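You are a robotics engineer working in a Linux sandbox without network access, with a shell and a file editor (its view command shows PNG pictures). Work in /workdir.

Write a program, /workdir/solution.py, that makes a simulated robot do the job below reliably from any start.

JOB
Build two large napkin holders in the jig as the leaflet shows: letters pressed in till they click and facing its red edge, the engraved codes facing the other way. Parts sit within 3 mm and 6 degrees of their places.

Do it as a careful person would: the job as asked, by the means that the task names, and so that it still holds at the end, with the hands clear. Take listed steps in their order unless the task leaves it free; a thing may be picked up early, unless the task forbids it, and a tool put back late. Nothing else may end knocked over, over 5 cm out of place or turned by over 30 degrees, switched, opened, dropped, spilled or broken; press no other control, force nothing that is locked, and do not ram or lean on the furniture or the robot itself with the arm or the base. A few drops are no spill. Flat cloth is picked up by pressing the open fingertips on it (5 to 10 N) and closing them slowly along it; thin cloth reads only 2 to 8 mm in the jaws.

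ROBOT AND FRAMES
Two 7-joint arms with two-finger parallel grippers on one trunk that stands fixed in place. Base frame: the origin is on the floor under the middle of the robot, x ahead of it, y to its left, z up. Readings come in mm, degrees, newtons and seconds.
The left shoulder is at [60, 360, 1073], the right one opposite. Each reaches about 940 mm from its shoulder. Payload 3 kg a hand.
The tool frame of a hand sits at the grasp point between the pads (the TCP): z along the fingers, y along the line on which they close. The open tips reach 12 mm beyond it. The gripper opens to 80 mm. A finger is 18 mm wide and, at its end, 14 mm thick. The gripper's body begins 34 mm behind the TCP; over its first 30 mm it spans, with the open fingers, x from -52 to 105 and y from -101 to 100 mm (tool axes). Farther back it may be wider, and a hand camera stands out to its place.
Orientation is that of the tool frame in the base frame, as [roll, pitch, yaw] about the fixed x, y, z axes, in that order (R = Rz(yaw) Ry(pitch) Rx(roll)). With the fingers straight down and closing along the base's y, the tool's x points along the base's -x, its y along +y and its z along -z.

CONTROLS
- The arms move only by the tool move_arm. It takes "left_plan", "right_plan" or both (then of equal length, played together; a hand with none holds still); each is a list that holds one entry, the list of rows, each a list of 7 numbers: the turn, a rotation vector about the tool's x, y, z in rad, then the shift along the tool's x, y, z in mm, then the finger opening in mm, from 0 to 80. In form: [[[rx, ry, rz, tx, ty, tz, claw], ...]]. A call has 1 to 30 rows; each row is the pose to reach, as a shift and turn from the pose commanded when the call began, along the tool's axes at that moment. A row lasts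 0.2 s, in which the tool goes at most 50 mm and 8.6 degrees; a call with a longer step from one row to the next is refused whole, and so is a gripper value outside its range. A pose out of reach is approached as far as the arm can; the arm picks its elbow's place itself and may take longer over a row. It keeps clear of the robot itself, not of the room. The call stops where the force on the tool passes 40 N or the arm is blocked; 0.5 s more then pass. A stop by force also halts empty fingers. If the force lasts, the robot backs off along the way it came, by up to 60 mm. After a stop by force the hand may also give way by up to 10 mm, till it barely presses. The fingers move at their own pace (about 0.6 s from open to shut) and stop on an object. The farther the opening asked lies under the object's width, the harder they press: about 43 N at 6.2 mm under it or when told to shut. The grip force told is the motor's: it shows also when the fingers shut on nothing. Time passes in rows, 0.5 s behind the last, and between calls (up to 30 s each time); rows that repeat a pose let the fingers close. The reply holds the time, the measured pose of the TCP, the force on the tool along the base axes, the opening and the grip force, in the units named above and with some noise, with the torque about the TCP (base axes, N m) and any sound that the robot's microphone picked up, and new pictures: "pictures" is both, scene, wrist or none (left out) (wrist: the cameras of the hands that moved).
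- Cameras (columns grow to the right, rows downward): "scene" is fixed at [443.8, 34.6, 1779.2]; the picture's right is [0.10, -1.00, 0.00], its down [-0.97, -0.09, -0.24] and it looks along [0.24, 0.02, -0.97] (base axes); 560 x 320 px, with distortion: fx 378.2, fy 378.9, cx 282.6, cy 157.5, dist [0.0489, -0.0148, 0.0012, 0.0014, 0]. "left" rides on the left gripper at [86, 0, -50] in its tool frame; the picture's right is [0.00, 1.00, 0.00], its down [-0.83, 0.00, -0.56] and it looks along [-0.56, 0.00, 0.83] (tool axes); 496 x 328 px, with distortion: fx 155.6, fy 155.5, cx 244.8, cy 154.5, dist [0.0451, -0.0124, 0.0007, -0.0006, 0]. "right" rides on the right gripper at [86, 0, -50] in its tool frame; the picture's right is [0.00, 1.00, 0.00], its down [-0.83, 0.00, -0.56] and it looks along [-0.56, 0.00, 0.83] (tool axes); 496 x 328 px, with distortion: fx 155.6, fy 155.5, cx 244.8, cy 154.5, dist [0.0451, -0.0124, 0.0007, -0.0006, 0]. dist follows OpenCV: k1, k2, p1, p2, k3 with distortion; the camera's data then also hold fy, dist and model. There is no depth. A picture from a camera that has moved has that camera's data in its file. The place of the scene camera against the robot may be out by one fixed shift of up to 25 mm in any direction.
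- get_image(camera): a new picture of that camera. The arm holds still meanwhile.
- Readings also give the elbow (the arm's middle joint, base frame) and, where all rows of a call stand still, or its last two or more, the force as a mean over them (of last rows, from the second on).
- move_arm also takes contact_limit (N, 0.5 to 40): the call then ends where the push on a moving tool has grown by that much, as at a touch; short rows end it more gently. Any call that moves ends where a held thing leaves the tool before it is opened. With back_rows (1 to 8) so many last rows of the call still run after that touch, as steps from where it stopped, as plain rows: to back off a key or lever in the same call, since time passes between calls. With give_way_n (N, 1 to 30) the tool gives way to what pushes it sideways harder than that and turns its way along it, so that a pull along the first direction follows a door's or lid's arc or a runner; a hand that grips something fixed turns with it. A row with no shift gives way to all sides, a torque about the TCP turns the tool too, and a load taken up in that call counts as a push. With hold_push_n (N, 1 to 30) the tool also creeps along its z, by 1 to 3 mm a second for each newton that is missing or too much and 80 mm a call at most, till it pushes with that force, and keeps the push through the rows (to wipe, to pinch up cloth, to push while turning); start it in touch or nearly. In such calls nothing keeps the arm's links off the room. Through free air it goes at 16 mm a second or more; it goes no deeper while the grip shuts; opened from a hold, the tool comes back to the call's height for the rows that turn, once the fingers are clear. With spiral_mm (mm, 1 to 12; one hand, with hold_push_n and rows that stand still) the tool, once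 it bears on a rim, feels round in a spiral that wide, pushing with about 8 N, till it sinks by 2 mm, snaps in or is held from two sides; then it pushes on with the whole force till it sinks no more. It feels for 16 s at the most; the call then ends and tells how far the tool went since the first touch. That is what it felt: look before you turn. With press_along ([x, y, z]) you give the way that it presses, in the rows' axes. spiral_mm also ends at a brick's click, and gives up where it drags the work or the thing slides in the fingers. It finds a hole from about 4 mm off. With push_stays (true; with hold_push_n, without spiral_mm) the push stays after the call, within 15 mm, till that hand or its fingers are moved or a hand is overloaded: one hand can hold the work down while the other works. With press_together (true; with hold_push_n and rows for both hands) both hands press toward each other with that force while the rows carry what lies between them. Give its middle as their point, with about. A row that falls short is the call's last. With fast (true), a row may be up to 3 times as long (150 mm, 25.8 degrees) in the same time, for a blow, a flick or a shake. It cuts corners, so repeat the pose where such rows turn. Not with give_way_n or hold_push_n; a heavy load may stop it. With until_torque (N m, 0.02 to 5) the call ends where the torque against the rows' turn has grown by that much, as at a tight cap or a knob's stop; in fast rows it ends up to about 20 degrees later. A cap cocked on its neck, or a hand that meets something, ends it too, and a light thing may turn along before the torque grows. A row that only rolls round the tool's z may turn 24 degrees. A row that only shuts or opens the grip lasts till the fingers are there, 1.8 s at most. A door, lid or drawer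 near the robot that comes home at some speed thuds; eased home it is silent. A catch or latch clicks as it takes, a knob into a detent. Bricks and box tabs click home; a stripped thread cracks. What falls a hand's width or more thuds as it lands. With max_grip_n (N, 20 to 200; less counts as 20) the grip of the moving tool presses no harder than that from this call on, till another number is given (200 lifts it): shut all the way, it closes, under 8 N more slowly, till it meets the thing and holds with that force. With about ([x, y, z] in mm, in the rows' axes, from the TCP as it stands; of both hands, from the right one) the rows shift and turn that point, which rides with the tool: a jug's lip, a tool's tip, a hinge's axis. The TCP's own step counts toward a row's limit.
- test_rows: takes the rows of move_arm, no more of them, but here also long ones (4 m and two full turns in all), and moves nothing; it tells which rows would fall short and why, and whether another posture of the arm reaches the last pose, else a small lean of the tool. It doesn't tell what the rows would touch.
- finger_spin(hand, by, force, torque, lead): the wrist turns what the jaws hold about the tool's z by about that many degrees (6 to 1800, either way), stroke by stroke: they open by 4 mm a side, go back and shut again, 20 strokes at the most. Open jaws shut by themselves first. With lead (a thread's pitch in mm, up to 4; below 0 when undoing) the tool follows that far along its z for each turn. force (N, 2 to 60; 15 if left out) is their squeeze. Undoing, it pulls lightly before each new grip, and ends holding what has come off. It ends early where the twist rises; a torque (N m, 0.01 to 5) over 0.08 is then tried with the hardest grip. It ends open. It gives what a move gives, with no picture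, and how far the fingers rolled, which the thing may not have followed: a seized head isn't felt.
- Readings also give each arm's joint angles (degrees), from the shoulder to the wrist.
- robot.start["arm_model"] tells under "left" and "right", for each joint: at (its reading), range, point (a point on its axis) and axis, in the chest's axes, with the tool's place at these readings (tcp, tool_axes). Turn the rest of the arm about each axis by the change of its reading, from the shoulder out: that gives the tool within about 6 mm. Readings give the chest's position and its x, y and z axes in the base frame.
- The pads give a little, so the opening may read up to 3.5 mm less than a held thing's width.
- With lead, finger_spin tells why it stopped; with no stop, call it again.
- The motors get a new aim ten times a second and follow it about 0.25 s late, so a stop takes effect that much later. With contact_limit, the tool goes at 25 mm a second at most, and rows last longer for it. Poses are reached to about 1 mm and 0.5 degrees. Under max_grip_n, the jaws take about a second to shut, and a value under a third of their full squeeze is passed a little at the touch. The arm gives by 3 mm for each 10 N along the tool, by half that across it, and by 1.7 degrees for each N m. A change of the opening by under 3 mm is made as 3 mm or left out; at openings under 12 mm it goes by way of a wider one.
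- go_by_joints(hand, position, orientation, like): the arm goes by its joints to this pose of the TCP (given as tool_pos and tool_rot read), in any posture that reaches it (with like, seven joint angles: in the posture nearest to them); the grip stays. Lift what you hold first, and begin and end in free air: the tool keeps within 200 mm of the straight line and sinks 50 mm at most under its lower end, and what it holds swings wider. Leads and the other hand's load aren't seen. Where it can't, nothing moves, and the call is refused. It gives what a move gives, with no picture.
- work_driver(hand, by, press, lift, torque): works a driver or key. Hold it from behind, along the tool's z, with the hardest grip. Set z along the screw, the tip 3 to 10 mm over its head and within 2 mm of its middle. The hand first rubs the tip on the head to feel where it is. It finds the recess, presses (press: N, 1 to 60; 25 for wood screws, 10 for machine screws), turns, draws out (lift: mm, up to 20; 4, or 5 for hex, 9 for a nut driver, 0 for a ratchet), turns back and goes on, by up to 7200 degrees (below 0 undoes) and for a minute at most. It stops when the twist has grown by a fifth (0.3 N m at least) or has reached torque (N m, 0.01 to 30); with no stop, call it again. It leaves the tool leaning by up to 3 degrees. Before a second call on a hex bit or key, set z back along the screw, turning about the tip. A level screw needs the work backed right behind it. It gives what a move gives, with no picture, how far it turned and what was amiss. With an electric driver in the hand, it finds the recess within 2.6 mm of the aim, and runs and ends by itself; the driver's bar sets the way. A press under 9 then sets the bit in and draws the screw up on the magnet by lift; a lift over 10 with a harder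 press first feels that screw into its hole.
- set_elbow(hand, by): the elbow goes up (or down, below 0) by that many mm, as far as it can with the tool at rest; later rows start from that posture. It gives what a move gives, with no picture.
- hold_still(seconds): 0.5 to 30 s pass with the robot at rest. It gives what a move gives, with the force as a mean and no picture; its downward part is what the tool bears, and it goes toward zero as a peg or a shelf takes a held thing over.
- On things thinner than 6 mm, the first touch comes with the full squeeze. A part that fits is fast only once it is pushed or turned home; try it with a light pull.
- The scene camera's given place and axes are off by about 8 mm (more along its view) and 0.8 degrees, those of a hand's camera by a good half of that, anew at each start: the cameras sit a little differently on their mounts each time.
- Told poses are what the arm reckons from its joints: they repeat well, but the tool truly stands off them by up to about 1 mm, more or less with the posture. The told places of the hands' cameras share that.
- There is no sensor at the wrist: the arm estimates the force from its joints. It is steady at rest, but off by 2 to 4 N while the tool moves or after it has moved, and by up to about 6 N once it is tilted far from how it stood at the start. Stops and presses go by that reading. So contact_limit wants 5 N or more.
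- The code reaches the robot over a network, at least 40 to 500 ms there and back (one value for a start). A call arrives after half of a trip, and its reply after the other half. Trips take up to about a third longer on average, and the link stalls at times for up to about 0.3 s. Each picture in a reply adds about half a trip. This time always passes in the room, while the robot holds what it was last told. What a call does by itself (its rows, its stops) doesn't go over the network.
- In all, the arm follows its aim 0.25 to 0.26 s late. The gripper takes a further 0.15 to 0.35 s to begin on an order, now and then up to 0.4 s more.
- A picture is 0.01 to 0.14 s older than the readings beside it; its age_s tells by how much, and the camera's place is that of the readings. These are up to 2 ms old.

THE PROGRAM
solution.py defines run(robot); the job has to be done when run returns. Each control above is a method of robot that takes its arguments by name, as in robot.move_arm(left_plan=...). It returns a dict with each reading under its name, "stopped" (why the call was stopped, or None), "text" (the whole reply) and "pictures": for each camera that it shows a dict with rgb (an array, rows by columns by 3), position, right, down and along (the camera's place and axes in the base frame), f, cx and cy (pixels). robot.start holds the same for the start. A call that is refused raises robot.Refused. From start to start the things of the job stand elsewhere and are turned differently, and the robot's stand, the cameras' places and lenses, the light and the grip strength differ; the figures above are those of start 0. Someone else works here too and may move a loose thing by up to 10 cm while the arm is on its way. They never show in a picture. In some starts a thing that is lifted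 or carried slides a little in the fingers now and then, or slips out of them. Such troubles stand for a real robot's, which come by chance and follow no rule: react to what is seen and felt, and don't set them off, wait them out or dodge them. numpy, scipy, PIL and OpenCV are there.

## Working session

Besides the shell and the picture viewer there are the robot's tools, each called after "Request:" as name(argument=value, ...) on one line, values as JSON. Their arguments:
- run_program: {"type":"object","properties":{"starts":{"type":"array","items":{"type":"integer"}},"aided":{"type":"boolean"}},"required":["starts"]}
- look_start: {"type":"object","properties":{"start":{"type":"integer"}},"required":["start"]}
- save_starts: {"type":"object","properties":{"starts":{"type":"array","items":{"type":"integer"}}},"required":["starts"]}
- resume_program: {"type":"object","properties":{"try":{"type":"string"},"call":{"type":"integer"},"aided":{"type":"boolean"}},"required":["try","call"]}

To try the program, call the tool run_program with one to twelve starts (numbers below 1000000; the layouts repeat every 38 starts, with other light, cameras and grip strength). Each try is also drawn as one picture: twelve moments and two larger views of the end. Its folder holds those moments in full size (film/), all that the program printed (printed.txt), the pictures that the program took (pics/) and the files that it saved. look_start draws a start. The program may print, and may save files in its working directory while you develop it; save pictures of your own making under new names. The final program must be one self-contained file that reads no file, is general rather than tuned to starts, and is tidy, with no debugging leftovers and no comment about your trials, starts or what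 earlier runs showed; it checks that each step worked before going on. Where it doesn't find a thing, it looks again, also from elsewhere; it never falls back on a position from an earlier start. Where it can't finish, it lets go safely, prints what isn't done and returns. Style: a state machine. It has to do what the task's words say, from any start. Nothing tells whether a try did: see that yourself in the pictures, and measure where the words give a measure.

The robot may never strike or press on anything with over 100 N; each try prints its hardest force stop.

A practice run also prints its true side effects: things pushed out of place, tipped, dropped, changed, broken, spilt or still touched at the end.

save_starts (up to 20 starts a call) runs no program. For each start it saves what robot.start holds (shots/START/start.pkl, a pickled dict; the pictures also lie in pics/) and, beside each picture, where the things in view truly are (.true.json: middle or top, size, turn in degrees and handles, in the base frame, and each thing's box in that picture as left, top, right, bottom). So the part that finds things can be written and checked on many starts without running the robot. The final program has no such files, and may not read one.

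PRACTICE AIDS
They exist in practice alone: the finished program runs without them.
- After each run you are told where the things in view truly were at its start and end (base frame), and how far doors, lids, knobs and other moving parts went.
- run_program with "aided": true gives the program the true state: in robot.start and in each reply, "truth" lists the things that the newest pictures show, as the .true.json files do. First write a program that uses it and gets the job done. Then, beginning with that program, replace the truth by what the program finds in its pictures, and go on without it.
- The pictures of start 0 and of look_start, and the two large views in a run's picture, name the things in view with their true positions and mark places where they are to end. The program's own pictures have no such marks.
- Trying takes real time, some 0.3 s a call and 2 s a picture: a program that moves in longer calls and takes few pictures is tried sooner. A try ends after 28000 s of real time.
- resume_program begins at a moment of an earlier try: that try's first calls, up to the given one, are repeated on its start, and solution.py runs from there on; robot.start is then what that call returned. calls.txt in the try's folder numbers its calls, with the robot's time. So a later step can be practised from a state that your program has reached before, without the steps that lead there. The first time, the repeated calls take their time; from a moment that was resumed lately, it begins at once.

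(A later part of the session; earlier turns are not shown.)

```bash
cd /workdir; ls; ls runs | tail -8; wc -l src/*.py dev/*.py; cat dev/mk.sh dev/n.sh dev/rs.py
```

```text
__pycache__
dev
pics
runs
shots
solution.py
src
start0
v
053_start5
053_start9
054_start20
055_start20
056_start20
057_start20
057_start27
057_start36
   156 src/1_geometry.py
   247 src/2_vision.py
   175 src/3_arm.py
   308 src/4_job.py
   204 src/5_chars.py
    17 dev/all.py
    32 dev/ba.py
    31 dev/base.py
    84 dev/c0.py
   113 dev/c1.py
    66 dev/cam.py
    29 dev/clear.py
     6 dev/d36.py
    48 dev/dbg.py
     6 dev/e1.py
    15 dev/e10.py
     3 dev/e11.py
    15 dev/e2.py
    34 dev/e3.py
    27 dev/e4.py
    30 dev/e5.py
    21 dev/e6.py
    39 dev/e7.py
    18 dev/e8.py
    11 dev/e9.py
    17 dev/ik.py
     5 dev/kin.py
    34 dev/lib.py
    10 dev/p1.py
    14 dev/p2.py
     6 dev/p3.py
    33 dev/p4.py
    19 dev/reach.py
     3 dev/rs.py
     1 dev/s.py
     1 dev/s36.py
    31 dev/shapes.py
     7 dev/sheet.py
     8 dev/soft.py
     3 dev/st.py
    10 dev/t1.py
    17 dev/t2.py
    42 dev/trace.py
    32 dev/x1.py
    42 dev/x2.py
    30 dev/x3.py
    13 dev/x4.py
    19 dev/x5.py
    47 dev/x6.py
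  2179 total
#!/bin/bash
# mk.sh N file : solution.py from src/1..N + debug + file
cd /workdir; cat src/[1-$1]_*.py dev/dbg.py "${@:2}" > solution.py; python3 -m py_compile solution.py && echo ok
#!/bin/bash
# n.sh RUN [exclude regex] [include regex]
for d in /workdir/runs/$1*; do echo "## $(basename $d)"; grep -vE "^\S+ (${2:-XXX})" $d/notes.txt | grep -E "${3:-.}" | sed -E 's/^\[[0-9]+,([-0-9]+)\]/\1/; s/\[ +/[/g; s/ +\]/]/g; s/\.0([],])/\1/g; s/,//g; s/'"'"'//g' | tr -s ' ' | cut -c1-${W:-200}; done
import sys,glob,pickle,base64
d=glob.glob(f'/workdir/runs/{sys.argv[1]}*')[0]; C=pickle.load(open(d+'/check.pkl','rb'))[sys.argv[2]]
open('/workdir/dev/s.py','w').write(f'STATE={base64.b64encode(pickle.dumps(C))!r}\nFROM={sys.argv[2]!r}\nTO={(sys.argv[3:] or [None])[0]!r}\n'); print(d.split('/')[-1],C[0])
```

```bash
cd /workdir; cat src/1_geometry.py src/3_arm.py
```

```text
"""Builds two napkin holders in the jig, each kit with the arm on its side.

Lengths are in mm and angles in degrees. Poses are 4 x 4 matrices. The frame of a part has u to
the right and v upward as one reads it, and w out of its face, in which the origin lies. The
jig's frame has u to the right, v away from the red edge and w up from the pockets' floor.
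"""
from dataclasses import dataclass

import cv2
import numpy as np
from scipy.ndimage import gaussian_filter1d, map_coordinates
from scipy.spatial.distance import cdist
from scipy.spatial.transform import Rotation


# ---------------------------------------------------------------- poses

def shift(x=0.0, y=0.0, z=0.0):
    pose = np.eye(4)
    pose[:3, 3] = x, y, z
    return pose


def turn(axes, degrees):
    pose = np.eye(4)
    pose[:3, :3] = Rotation.from_euler(axes, degrees, degrees=True).as_matrix()
    return pose


def from_vector(vector):
    """The pose of a rotation vector in degrees followed by a shift."""
    pose = shift(*vector[3:6])
    pose[:3, :3] = cv2.Rodrigues(np.radians(vector[:3]))[0]
    return pose


def to_vector(pose):
    return np.r_[Rotation.from_matrix(pose[:3, :3]).as_rotvec(degrees=True), pose[:3, 3]]


inv = np.linalg.inv


def apply(pose, points):
    return np.asarray(points, float) @ pose[:3, :3].T + pose[:3, 3]


def gap(a, b):
    """Distance and angle between two poses."""
    vector = to_vector(inv(a) @ b)
    return np.linalg.norm(vector[3:]), np.linalg.norm(vector[:3])


def raised(pose, by):
    return shift(z=by) @ pose


def at_height(pose, z):
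    return raised(pose, z - pose[2, 3])


def heading(pose):
    return np.degrees(np.arctan2(pose[1, 0], pose[0, 0]))


def levelled(pose):
    return shift(*pose[:3, 3]) @ turn('z', heading(pose))


# ---------------------------------------------------------------- the parts

def box(u, v, width, height):
    """A rectangle, clockwise."""
    return [(u + a * width / 2, v + b * height / 2) for a, b in ((-1, 1), (1, 1), (1, -1), (-1, -1))]


def oval(u, v, half_width, half_height):
    """An ellipse, counter-clockwise."""
    return [(u + half_width * np.cos(a), v + half_height * np.sin(a)) for a in np.arange(12) * np.pi / 6]


def mirrored(half):
    """A clockwise outline from its right half."""
    return list(half) + [(-u, v) for u, v in reversed(half)]


class Shape:
    """A flat face: bright inside its clockwise outlines and dark inside the others.

    `channel` names the colour that it is bright in. With `bright_walls` its sides have that
    colour too, so that only the edges which face away from a camera tell where it is.
    """

    def __init__(self, outlines, step, holes=(), margin=4.0, channel='wood', bright_walls=False):
        self.outlines = [np.array(outline, float) for outline in outlines]
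        self.holes = np.array([(u, v, 0.0) for u, v in holes]).reshape(-1, 3)
        self.half = np.abs(np.vstack(self.outlines)).max(0)
        self.margin, self.channel, self.bright_walls = margin, channel, bright_walls
        points, tangents = [], []
        for outline in self.outlines:
            for a, b in zip(outline, np.roll(outline, -1, 0)):
                length = np.linalg.norm(b - a)
                inset = 0.8 if length > 5 else 0.0
                count = max(1, round((length - 2 * inset) / step))
                for t in inset + (np.arange(count) + 0.5) / count * (length - 2 * inset):
                    points.append([*(a + (b - a) * t / length), 0.0])
                    tangents.append([*((b - a) / length), 0.0])
        self.points, self.tangents = np.array(points), np.array(tangents)

    def template(self, scale, angle):
        """The face as drawn at so many pixels a mm, and the mask of it and its margin."""
        outlines = [o @ turn('z', angle)[:2, :2].T * (scale, -scale) for o in self.outlines]
        half = np.ceil(np.abs(np.vstack(outlines)).max(0) + self.margin * scale).astype(int)
        size = 4 * (2 * half + 1)
        face = np.zeros(size[::-1], np.uint8)
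        cv2.fillPoly(face, [np.round(4 * (o + half) + 1.5).astype(np.int32) for o in outlines], 255)
        face = cv2.resize(face, None, fx=0.25, fy=0.25, interpolation=cv2.INTER_AREA)
        mask = np.zeros_like(face)
        hull = cv2.convexHull(np.round(np.vstack(outlines) + half).astype(np.int32))
        cv2.fillPoly(mask, [hull], 1)
        cv2.polylines(mask, [hull], True, 1, max(1, round(2 * self.margin * scale)))
        return face.astype(np.float32) / 255, mask.astype(np.float32)


THICKNESS = 5.5                 # plates and characters
PIN_LENGTH = 4.5
FOOT_THICKNESS, FOOT_WIDTH = 9.0, 58.0
SLOT_U, SLOT_V = 42.0, 22.3
PLATE_TOP, SHOULDER, TAB_END = 55.9, -47.4, -55.9
POCKET_U, FENCE_HEIGHT = 95.0, 5.0

PLATE_OUTLINE = mirrored([(63, PLATE_TOP), (69, 54.3), (73.4, 49.9), (75, 43.9), (75, SHOULDER),
                          (55.5, SHOULDER), (55.5, TAB_END), (28.5, TAB_END), (28.5, SHOULDER)])
DRILLED = Shape([PLATE_OUTLINE], 3.0, holes=[
    (-35.75, 49.1), (-5.9, 0.25), (1.85, 49.1), (36.8, 0.15), (-26.15, -9.3),
    (-20.15, -32.45), (-8.75, -8.85), (4.2, -31.65), (18.85, -9.3), (24.85, -32.45)])
ENGRAVED = Shape([PLATE_OUTLINE], 3.0)
FOOT = Shape([box(0, 0, 150, FOOT_WIDTH)] + [
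    box(a * SLOT_U, b * SLOT_V, 27.2, 5.6)[::-1] for a in (-1, 1) for b in (-1, 1)], 2.5)
FENCES = Shape([fence for a in (-1, 1) for b in (-1, 1) for fence in (
    box(a * 63.6, b * 33.5, 23.4, 6.4), box(a * 79.7, b * 24.5, 6.2, 24.6))], 2.5, bright_walls=True)
RED_EDGE = Shape([box(0, 0, 378, 11.6)], 4.0, margin=8.0, channel='red')
LETTER_K = Shape([[(-17.3, 26.2), (-4.9, 26.2), (-4.9, 7.2), (4.1, 26.2), (17.0, 26.2), (5.4, 2.6),
                   (17.3, -26.3), (4.1, -26.3), (-3.0, -8.0), (-4.9, -11.8), (-4.9, -26.3),
                   (-17.3, -26.3)]], 1.2)
LETTER_N = Shape([[(-19.3, 26.2), (-3.8, 26.2), (5.3, -1.5), (5.3, 26.2), (19.3, 26.2), (19.3, -26.2),
                   (3.8, -26.2), (-5.3, 1.5), (-5.3, -26.2), (-19.3, -26.2)]], 1.2)
DIGIT_5 = Shape([[(-10.0, 13.85), (9.0, 13.85), (9.0, 9.3), (-3.75, 9.3), (-3.75, 3.3), (-1.1, 4.0),
                  (1.8, 4.1), (5.3, 3.4), (8.2, 1.2), (9.8, -1.9), (10.1, -4.9), (9.7, -8.0),
                  (7.6, -11.3), (4.3, -13.3), (0.3, -13.9), (-4.0, -13.3), (-7.1, -11.6), (-9.2, -8.9),
                  (-9.8, -6.0), (-4.2, -5.9), (-2.6, -8.2), (0.1, -9.3), (2.8, -8.0), (4.2, -4.8),
                  (2.9, -1.6), (0.4, -0.5), (-2.2, -1.2), (-4.1, -2.8), (-10.0, -2.8)]], 1.0)
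DIGIT_8 = Shape([mirrored([(1.5, 13.85), (4.15, 13.35), (7.4, 11.45), (9.3, 8.7), (9.65, 5.6), (8.9, 3.05),
                           (7.1, 0.7), (9.2, -1.85), (10.2, -5.45), (9.45, -8.9), (7.4, -11.65),
                           (4.3, -13.35), (1.5, -13.85)]),
                 oval(0, 5.9, 3.55, 3.3), oval(0, -5.2, 3.85, 4.05)], 1.0)


# ---------------------------------------------------------------- the arms

class Failed(Exception):
    """A step did not work."""


AHEAD = turn('z', -90)          # a frame in which v points away from the robot
TRAVEL_HEIGHT = 905.0
LONGEST_STRETCH = 715.0
WRIST_DOWN = (20, 25, 0, 110, 0, 60, -120)          # postures, as joint angles
WRIST_AHEAD = (30, 20, -8, 125, -135, 40, -15)
WOBBLE = [shift(*(2.0 * (1 - k / 17) * np.array([np.cos(2.1 * k), np.sin(2.1 * k), (-1) ** k]))) for k in range(18)]


def by_corner(pose, side):
    """The tool's pose that puts a corner of the fingertips, toward the camera (1) or away from it (-1), at `pose`."""
    return pose @ shift(-9 * side, 0, -12)


def line(start, end, step=45.0, angle=8.0):
    """Evenly spaced poses after `start`, up to `end`."""
    distance, degrees = gap(start, end)
    count = max(1, int(np.ceil(max(distance / step, degrees / angle))))
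    vector = to_vector(inv(start) @ end)
    return [start @ from_vector(vector * k / count) for k in range(1, count + 1)]


class Arm:
    """One arm. `aim` is the pose last commanded and `pose` the one last measured."""

    def __init__(self, robot, side):
        self.robot, self.side = robot, side
        self.sign = 1 if side == 'left' else -1
        self.shoulder = np.add(robot.start['chest position'], robot.start['arm_model'][side]['point'][0])
        self.mount = np.eye(4)
        self.claw, self.clicks = 80.0, 0
        self.read(robot.start)
        self.aim = self.pose
        self.camera = inv(self.pose) @ camera_pose(robot.start['pictures'][side])

    def read(self, reply):
        self.pose = shift(*reply[f'{self.side}_tool_pos']) @ turn('xyz', reply[f'{self.side}_tool_rot'])
        self.force = np.array(reply[f'{self.side}_ft_force'])
        self.opening = reply[f'{self.side}_gripper_width']
        self.joints = np.array(reply[f'{self.side}_joint angles'])
        self.stopped = reply['stopped']
        self.clicks += 'snap' in reply['text']

    def hand(self, yaw=0.0, tilt=0.0, lean=0.0):
        """An orientation in a frame with w up. At zero the fingers point down and close along u,
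        with the camera toward v. Yaw turns the camera outward, lean tips the fingers inward and
        tilt tips them toward v."""
        return turn('zyx', (self.sign * yaw, -self.sign * lean, tilt)) @ turn('xz', (180, 90))

    def pinch(self, u, v, depth, tilt):
        """The tool's pose on a face: closing along u, its lowest edge at (u, v) and that deep."""
        return by_corner(shift(u, v, -depth) @ self.hand(0, tilt), 1 if tilt < 0 else -1)

    def attitude(self, pose):
        """How far the fingers are swung from straight down, as a rotation vector, and the yaw."""
        axis = np.cross((0, 0, -1), pose[:3, 2])
        swing = axis / (np.linalg.norm(axis) + 1e-12) * np.degrees(np.arccos(np.clip(-pose[2, 2], -1, 1)))
        yaw = self.sign * heading(inv(from_vector(np.r_[swing, 0, 0, 0])) @ pose)
        return np.r_[swing, (yaw + 55) % 360 - 55]

    def stretch(self, pose):
        """The distance from the shoulder to the wrist at this pose."""
        to_wrist = apply(inv(pose), self.shoulder) + (0, 0, 207)
        return np.hypot(to_wrist[2], np.hypot(*to_wrist[:2]) - 88)

    def least_tilt(self, pose_at, start=0.0, limit=LONGEST_STRETCH - 10):
        """The smallest tilt from `start` on at which the arm reaches `pose_at(tilt)`."""
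        for tilt in np.arange(start, 70, 0.5):
            if self.stretch(pose_at(tilt)) <= limit:
                return tilt
        raise Failed(f'the {self.side} arm cannot reach that far')

    def play(self, poses, claw=None, **options):
        """Goes through the poses, with one opening or one for each. False if something stopped the arm."""
        claws = np.broadcast_to(self.claw if claw is None else claw, len(poses))
        for k in range(0, len(poses), 20):
            part = poses[k:k + 20]
            vectors = [to_vector(inv(self.aim) @ pose) for pose in part]
            rows = [[float(x) for x in (*np.radians(v[:3]), *v[3:], c)] for v, c in zip(vectors, claws[k:])]
            self.claw = rows[-1][-1]
            self.read(self.robot.move_arm(**{f'{self.side}_plan': [rows]}, **options))
            if self.stopped:
                self.aim = self.pose
                return False
            self.aim = part[-1]
        return True

    def move(self, *targets, step=45.0, angle=8.0):
        """Goes through free air, and checks that it got there."""
        for _ in range(2):
            poses = [p for a, b in zip((self.aim,) + targets, targets) for p in line(a, b, step, angle)]
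            if not self.play(poses + poses[-1:]):
                break
            distance, degrees = gap(self.aim, self.pose)
            if distance < 6 and degrees < 2:
                return
            note('off', to_vector(inv(self.aim) @ self.pose))
            self.aim, targets = self.pose, targets[-1:]
        raise Failed(f'the {self.side} arm did not get to its pose ({self.stopped or "out of reach"})')

    def sweep(self, target):
        """Goes straight to the target and turns the way round that the wrist allows."""
        a, b = (np.r_[self.attitude(pose), pose[:3, 3]] for pose in (self.aim, target))
        count = int(max(np.linalg.norm((b - a)[:3]) + abs(b[3] - a[3]), np.linalg.norm((b - a)[4:]) / 5.5) / 8) + 1
        steps = [a + (b - a) * k / count for k in range(1, count)]
        self.move(*[from_vector(np.r_[x[:3], x[4:]]) @ AHEAD @ self.hand(x[3]) for x in steps], target)

    def repose(self, target, posture):
        """Goes by the joints to the target, in the posture nearest to the given one."""
        angles = Rotation.from_matrix(target[:3, :3]).as_euler('xyz', degrees=True)
        self.read(self.robot.go_by_joints(hand=self.side, position=target[:3, 3].tolist(),
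                                          orientation=angles.tolist(), like=list(posture)))
        self.aim = self.pose if self.stopped else target
        if self.stopped:
            raise Failed(f'the {self.side} arm was stopped ({self.stopped})')

    def travel(self, target, height=TRAVEL_HEIGHT):
        """Goes up, across and down."""
        if self.aim[2, 3] < height - 1:
            self.move(at_height(self.aim, height))
        self.sweep(at_height(target, max(height, target[2, 3])))
        if target[2, 3] < height:
            self.move(target)

    def park(self):
        self.travel(shift(430, self.sign * 370, 1000) @ AHEAD @ self.hand(45))

    def lean(self, target, step=1.5):
        """Goes toward a target that lies a little inside something. Gives the pose at which it rests."""
        self.play(line(self.aim, target, step, 2.0) + [target] * 2)
        return self.pose

    def settle(self, target, tolerance=0.35):
        """Comes to rest at the target in fading wobbles, which free the joints of their friction.
        What is left of the error is the arm's sag, and goes into `aim`."""
        errors = []
        for k in range(6):
            self.move(*[target @ wobble for wobble in WOBBLE])
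            error = self.pose[:3, 3] - target[:3, 3]
            errors.append(error.round(1))
            if gap(self.pose, target)[1] > 0.7:
                self.aim = self.pose
            elif (np.abs(error) < tolerance).all():
                break
            else:
                self.aim = shift(*error / (k + 1)) @ self.aim
        if k > 2: note('settle', *errors)

    def grip(self, opening, force=200):
        """Opens or shuts the fingers and gives the opening that they came to."""
        self.play([self.aim] * 3, opening, max_grip_n=force)
        return self.opening

    def expect(self, width, what):
        """Checks that the fingers hold something of that width."""
        if not width - 3.5 < self.opening < width + 2:
            raise Failed(f'the {self.side} hand does not hold the {what}')

    def over(self, place, distance=130.0, yaw=0.0, tilt=20.0, lean=0.0):
        """A pose from which the camera sees the place beside the fingers."""
        def pose_at(t):
            return place @ self.hand(yaw, t, lean) @ shift(0.33 * distance - 86, 0, 50 - 0.95 * distance)

        return pose_at(self.least_tilt(pose_at, tilt, LONGEST_STRETCH - 20))

    def look(self):
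        picture = self.robot.get_image(camera=self.side)['pictures'][self.side]
        return View(picture, self.pose @ self.camera, self.mount, self.pose, self.opening)
```

```bash
cd /workdir; cat src/4_job.py
```

```text
# ---------------------------------------------------------------- the job

UPRIGHT = turn('x', 90)         # a plate that stands with its face toward the red edge
TRAY_TOP = 12.3                 # the faces of the characters on their rails, in the jig's frame


@dataclass(frozen=True)
class Character:
    """`tray` is its place as (outward, v) in the jig's frame, `seat` its place on the plate and
    `holes` numbers its two holes. `pinch` is the grip for Arm.pinch and `width` its width.

    A character that goes in beside another is pinched just under its face, as there is no room
    for a finger between them. It is hung in its holes, top first by `pitch`, and then pressed
    home with the shut fingertips, whose (v, tilt) is `press`."""
    name: str
    shape: Shape
    tray: tuple
    seat: tuple
    holes: tuple
    pinch: tuple
    width: float
    pitch: float = 0.5
    press: tuple = None


CHARACTERS = (
    Character('left 8', DIGIT_8, (105, -197.5), (-23.12, -20.84), (4, 5), (0, 9.5, 5.0, -28), 19.25),
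    Character('right 8', DIGIT_8, (53, -197.5), (21.9, -20.84), (8, 9), (0, 9.5, 5.0, -28), 19.25),
    Character('5', DIGIT_5, (157, -197.5), (-0.73, -20.9), (6, 7), (-0.5, 12.6, 1.4, -28), 18.8, 0.0, (2, -28)),
    Character('K', LETTER_K, (141, -129.5), (-20.32, 24.74), (0, 1), (-3.95, -6.4, 4.5, 9), 26.7),
    Character('N', LETTER_N, (69, -129.5), (19.27, 24.47), (2, 3), (0, -20, 1.8, 1), 38.55, 1.2, (-2, 5)),
)

CALIBRATION_VIEWS = [(105, 200, 0, 20), (150, 110, 0, 20), (55, 110, 0, 20), (105, 120, 0, -5), (105, 130, 0, 45),
                     (105, 120, 45, 10), (105, 120, 90, 0, -15), (105, 120, 90, 0, 15), (105, 120, 135, 0),
                     (135, 110, 180, -10), (75, 110, 180, -10)]
SEARCH = sorted(((a, b) for a in range(-2, 3) for b in range(-2, 3) if abs(a * b) < 4), key=lambda p: p[0] ** 2 + 1.1 * p[1] ** 2)


def above_foot(points, _):
    return points[:, 1] > SHOULDER + 4


def between_pads(held):
    """The nearest pose in the hand at which a plate lies flat between the pads."""
    normal = np.array([0, np.sign(held[1, 2]), 0])
    pose = shift(*held[:3, 3]) @ from_vector(np.r_[np.degrees(np.cross(held[:3, 2], normal)), 0, 0, 0]) @ shift(*-held[:3, 3]) @ held
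    pose[1, 3] = normal[1] * THICKNESS / 2
    return pose


def survey(arm):
    arm.travel(shift(560, 60 * arm.sign, 1000) @ AHEAD @ arm.hand(0, 25))
    view = arm.look()
    pose = view.search(RED_EDGE, shift(730, 0, 748) @ AHEAD, 200, (-6, -3, 0, 3, 6), 0.5)[0][1]
    return Fit(RED_EDGE, [view], pose, FLAT).pose @ shift(0, 46.4)


class Kit:
    """The parts and the pocket on one side, with the arm on that side and the other as its helper."""

    def __init__(self, arm, helper, jig):
        self.arm, self.helper, self.jig = arm, helper, jig
        self.out = -arm.sign
        self.pocket = self.place(POCKET_U, 0, 0)
        self.other = self.foot = self.plate = self.backstop = None
        self.pressed = []

    def place(self, outward, v, w):
        return self.jig @ shift(self.out * outward, v, w)

    def slot(self, v):
        """The pose of a plate in the foot's slots at v, taking the face toward the red edge."""
        return levelled(self.foot) @ shift(0, v - THICKNESS / 2, -SHOULDER) @ UPRIGHT

    # ------------------------------------------------------------ measuring

    def calibrate(self):
        arm = self.arm
        letters = {c.shape: self.place(*c.tray, TRAY_TOP) for c in CHARACTERS[3:]}
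        sightings = []
        for outward, distance, *angles in CALIBRATION_VIEWS:
            arm.travel(arm.over(self.place(outward, -129.5, TRAY_TOP), distance, *angles), 0 if sightings else TRAVEL_HEIGHT)
            view = arm.look()
            for shape, place in letters.items():
                fit = Fit(shape, [view], view.search(shape, place, 20)[0][1], (0.7, 0.7, 10, 10, 10, 5))
                if fit.share > 0.6:
                    sightings.append((shape, view, fit))
        arm.mount, scatter = calibrate(sightings)
        note('mount', to_vector(arm.mount), scatter, len(sightings))

    def measure_pocket(self):
        arm = self.arm
        views = []
        for distance, *angles in ((150, 0, 30), (130, 90, 10, -10)):
            arm.travel(arm.over(self.pocket @ shift(0, -10), distance, *angles), 860)
            views.append(arm.look())
        top = views[0].search(FENCES, raised(self.pocket, FENCE_HEIGHT), 15, (-2, 0, 2))[0][1]
        fit = Fit(FENCES, views, top, LYING[:5] + (3,))
        self.pocket = raised(levelled(fit.pose), -FENCE_HEIGHT)
        self.jig = self.pocket @ shift(-self.out * POCKET_U)
        note('pocket', desc(self.pocket), fit.share)

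    def find(self, shape, place, distance=150.0, height=TRAVEL_HEIGHT, spread=LYING, **angles):
        arm = self.arm
        arm.travel(arm.over(place, distance, **angles), height)
        view = arm.look()
        score, pose = view.search(shape, place, 25, (-10, -5, 0, 5, 10))[0]
        fit = Fit(shape, [view], pose, spread)
        note('find', desc(inv(place) @ fit.pose), score, fit.share, fit.holes)
        if fit.share < 0.45:
            raise Failed('not found')
        return fit.pose

    # ------------------------------------------------------------ the foot

    def lay_foot(self):
        arm = self.arm
        foot = levelled(self.find(FOOT, self.place(315, -200.5, 14.6), 170, yaw=180, tilt=0))
        arm.grip(0)
        start, end = (by_corner(foot @ shift(0, v, -6) @ arm.hand(180, 10), 1) for v in (34, 22))
        arm.travel(start, 0)
        arm.move(end, step=3)
        arm.move(raised(start, 25))
        arm.grip(80)
        foot = levelled(self.find(FOOT, foot @ shift(0, -8), 170, 0, yaw=180, tilt=0))
        arm.travel(by_corner(foot @ shift(self.out * 10, -7, -6) @ arm.hand(90, 3, 20), 1))
        arm.grip(0)
        arm.expect(FOOT_WIDTH, 'foot')
        held = inv(arm.pose) @ foot @ shift(0, -7)
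        arm.move(shift(-15, 0, 30) @ arm.aim)
        held = self.foot_in_hand(held)

        def pose_at(tilt, u=0.0, v=0.0, w=0.0):
            return self.pocket @ shift(u, v - FOOT_WIDTH / 2, w) @ turn('x', tilt) @ shift(0, FOOT_WIDTH / 2, FOOT_THICKNESS) @ inv(held)

        tilt = arm.least_tilt(lambda t: pose_at(t, 0, 2), 1)
        behind = 2.5 if tilt > 7 else 0.0
        arm.travel(pose_at(tilt, 0, behind, 25))
        held = self.foot_in_hand(held)
        for u, v in 1.2 * np.array([(0, 0), (1, 0), (-1, 0), (0, 1), (0, -1), (1, 1), (-1, -1), (1, -1), (-1, 1)]):
            arm.settle(pose_at(tilt, u, v + behind, 9), 0.5)
            height = (arm.lean(pose_at(tilt, u, v + behind, -2)) - pose_at(tilt))[2, 3]
            note('down', tilt, u, v, desc(inv(self.pocket) @ arm.pose @ inv(pose_at(tilt)) @ self.pocket), arm.force)
            if height < (4.4 if behind else 2.5):
                break
        else:
            raise Failed('the foot did not go between the fences')
        arm.lean(pose_at(tilt, u, v + behind, height))
        if behind:
            arm.lean(pose_at(tilt, u, -2, height), 1)
            note('fence', desc(inv(self.pocket) @ arm.pose @ inv(pose_at(tilt)) @ self.pocket), arm.force)
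            arm.lean(shift(*(arm.pose - arm.aim)[:3, 3]) @ arm.aim)
            note('fence', desc(inv(self.pocket) @ arm.pose @ inv(pose_at(tilt)) @ self.pocket), arm.force)
        arm.grip(64)
        arm.move(raised(arm.aim, 30))
        arm.grip(80)
        self.foot = self.find(FOOT, raised(self.pocket, FOOT_THICKNESS), 140, 0, FREE, tilt=25)
        arm.park()

    def foot_in_hand(self, held):
        arm = self.arm
        fit = Fit(FOOT, [arm.look()], arm.pose @ held, FREE, 10)
        note('held', desc(inv(arm.pose @ held) @ fit.pose), fit.share)
        arm.expect(FOOT_WIDTH, 'foot')
        return inv(arm.pose) @ fit.pose

    # ------------------------------------------------------------ the plates

    def stand_drilled(self):
        """The helper lifts the drilled plate on its side by a tab and hands it to this kit's arm."""
        arm, giver, other = self.arm, self.helper, self.other
        plate = levelled(other.find(DRILLED, other.place(315, 22.5, 51.3), 140, tilt=25))

        def pose_at(tilt, clear=-0.8):
            return by_corner(plate @ shift(other.out * SLOT_U, SHOULDER - clear, -9) @ giver.hand(0, tilt), 1)

        tilt = giver.least_tilt(pose_at)
        giver.grip(38)
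        giver.travel(pose_at(tilt, 7), 880)
        giver.settle(pose_at(tilt, 4), 0.6)
        giver.lean(pose_at(tilt))
        giver.grip(0)
        giver.expect(27, 'drilled plate')
        held = inv(giver.pose) @ plate
        giver.move(raised(giver.aim, 20))
        held = self.drilled_in_hand(giver, giver, held)
        giver.travel(shift(600, 0, 940) @ AHEAD @ UPRIGHT @ inv(held), 920)
        held = self.drilled_in_hand(giver, giver, held)
        plate = giver.pose @ held
        grasp = plate @ shift(self.out * 48, PLATE_TOP - 12, -THICKNESS / 2) @ inv(UPRIGHT) @ arm.hand(90, 0, 35)
        arm.grip(30)
        arm.travel(grasp @ shift(0, 0, -50))
        arm.move(grasp)
        arm.grip(0)
        arm.expect(THICKNESS, 'drilled plate')
        giver.grip(40)
        giver.move(giver.aim @ shift(0, 0, -70))
        held = between_pads(self.drilled_in_hand(arm, giver, inv(arm.pose) @ plate))
        giver.travel(shift(480, giver.sign * 250, 980) @ AHEAD @ giver.hand(0, 70))
        arm.travel(self.hover(held, -SLOT_V, 80), 1010)
        view = self.watch()
        foot = Fit(FOOT, [view], view.search(FOOT, self.foot, 8)[0][1], (0.4, 0.4, 1, 5, 5, 3))
        arm.move(self.hover(held, -SLOT_V, 16))
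        plate = fit_drilled(giver.look(), arm.pose @ held)
        note('plate', desc(inv(arm.pose @ held) @ plate.pose), plate.share, plate.holes, 'foot', desc(inv(self.foot) @ foot.pose), foot.share)
        error = to_vector(inv(arm.pose @ held) @ shift(*(self.foot - foot.pose)[:3, 3]) @ plate.pose)
        self.insert(held @ from_vector(error * (0, 0, 1, 1, 1, 0)), -SLOT_V)
        view = giver.look()
        plate = fit_drilled(view, self.slot(-SLOT_V))
        note('standing', desc(inv(self.slot(-SLOT_V)) @ shift(*(self.foot - foot.pose)[:3, 3]) @ plate.pose), plate.share, plate.holes)
        self.plate = self.slot(-SLOT_V)
        giver.move(shift(-60) @ giver.aim)
        giver.park()
        arm.park()

    def drilled_in_hand(self, holder, viewer, held):
        fit = fit_drilled(viewer.look(), holder.pose @ held)
        note('held', desc(inv(holder.pose @ held) @ fit.pose), fit.share, fit.holes)
        return inv(holder.pose) @ fit.pose

    def watch(self):
        """The helper's view of the foot from the front."""
        helper = self.helper
        pose = helper.over(self.foot @ shift(-self.out * 20, -25, 37), 200, 0, 60, 15)
        if abs(helper.joints[4]) < 100:
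            helper.travel(shift(560, helper.sign * 200, 940) @ AHEAD @ helper.hand(0, 90))
        helper.travel(shift(-50) @ pose)
        helper.move(pose)
        return helper.look()

    def hover(self, held, v, height, across=0.0, behind=0.0, tilt=None):
        """The arm's pose with the held plate that high over the slots at v, its top tipped toward
        the robot as far as the arm's reach asks for."""
        def pose_at(t):
            tabs = shift(0, TAB_END, -THICKNESS / 2)
            return self.slot(v) @ shift(across, height, -behind) @ tabs @ turn('x', t) @ inv(tabs) @ inv(held)

        return pose_at(self.arm.least_tilt(pose_at, 0, LONGEST_STRETCH - 3) if tilt is None else tilt)

    def insert(self, held, v):
        """Tries the held plate's tabs on the slots at v till they go in, and lets go of it."""
        arm = self.arm
        for across, behind in (1.6, 1.3) * np.array(SEARCH):
            seat = self.hover(held, v, 0, across, behind)
            arm.move(raised(seat, 15))
            arm.settle(raised(seat, 13), 0.5)
            height = (arm.lean(raised(seat, 3.5), 2.5) - seat)[2, 3]
            if height < 5.5:
                height = (arm.lean(raised(seat, -3), 2.5) - seat)[2, 3]
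            note('insert', across, behind, desc(inv(self.slot(v)) @ arm.pose @ held), arm.force)
            if height < 3:
                break
        else:
            raise Failed('the tabs did not find their slots')
        arm.lean(raised(seat, height))
        arm.grip(14)
        upright = self.hover(held, v, height, across, behind, 0)
        arm.move(shift(*upright[:3, 3]) @ self.tilted(upright), step=3)
        arm.move(arm.aim @ shift(0, 0, -50))

    def tilted(self, pose):
        """The orientation nearest to that of the pose in which the arm reaches its place."""
        def pose_at(tilt):
            return shift(*pose[:3, 3]) @ turn('y', -tilt) @ shift(*-pose[:3, 3]) @ pose

        return shift(*-pose[:3, 3]) @ pose_at(self.arm.least_tilt(pose_at, 0, LONGEST_STRETCH - 3))

    def stand_engraved(self):
        """Takes the engraved plate from its rack, turns its code away and sets it in the rear slots."""
        arm = self.arm
        plate = self.place(315, -110.5 - THICKNESS / 2, 56) @ UPRIGHT
        views = []
        for outward, tilt in ((25, 40), (-25, 30)):
            arm.travel(arm.over(plate @ inv(UPRIGHT) @ shift(self.out * outward, 0, 10), 180, 0, tilt), 0 if views else TRAVEL_HEIGHT)
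            views.append(arm.look())
        fit = Fit(ENGRAVED, views, plate, FREE, 10)
        note('engraved', desc(inv(plate) @ fit.pose), fit.share)
        plate = fit.pose @ shift(0, 0, -THICKNESS) @ turn('y', 180)
        in_hand = shift(self.out * 48, PLATE_TOP - 8, -THICKNESS / 2) @ inv(UPRIGHT) @ arm.hand(90, 0, 35)
        arm.grip(30)
        arm.travel(plate @ in_hand @ shift(0, 0, -40), 930)
        arm.settle(plate @ in_hand, 0.5)
        arm.grip(0)
        arm.expect(THICKNESS, 'engraved plate')
        held = inv(in_hand)
        note('gripped', desc(inv(plate) @ arm.pose @ held))
        arm.move(raised(arm.aim, 30), step=10)
        arm.travel(shift(600, arm.sign * 260, 965) @ AHEAD @ UPRIGHT @ inv(held), 1010)
        arm.travel(self.hover(held, SLOT_V, 45), 990)
        arm.look()
        view = self.watch()
        front = Fit(DRILLED, [view], self.plate, (1.5, 0.3, 1, 3, 3, 3), 6, above_foot, DRILLED.holes[:0])
        rear = Fit(ENGRAVED, [view], arm.pose @ held, (0.3, 0.3, 5, 5, 5, 1), 10, lambda points, _: points[:, 1] > -10)
        note('front', desc(inv(self.plate) @ front.pose), front.share, 'rear', desc(inv(arm.pose @ held) @ rear.pose), rear.share)
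        base = self.plate @ shift(0, SHOULDER, -THICKNESS / 2) @ inv(UPRIGHT)
        self.foot = levelled(base) @ shift(0, SLOT_V)
        error = to_vector(inv(arm.pose @ held) @ rear.pose) - to_vector(inv(self.plate) @ front.pose)
        self.insert(held @ from_vector(error * (0, 0, 1, 1, 1, 0)), SLOT_V)
        view = self.helper.look()
        front = Fit(DRILLED, [view], self.plate, (1.5, 0.3, 1, 3, 3, 3), 6, above_foot, DRILLED.holes[:0])
        rear = Fit(ENGRAVED, [view], self.slot(SLOT_V), (1.5, 0.3, 5, 5, 5, 1), 10, lambda points, _: points[:, 1] > 25)
        note('front', desc(inv(self.plate) @ front.pose), front.share, 'rear', desc(inv(self.slot(SLOT_V)) @ rear.pose), rear.share)
        self.helper.move(shift(-60) @ self.helper.aim)
        self.helper.park()
        arm.park()
```

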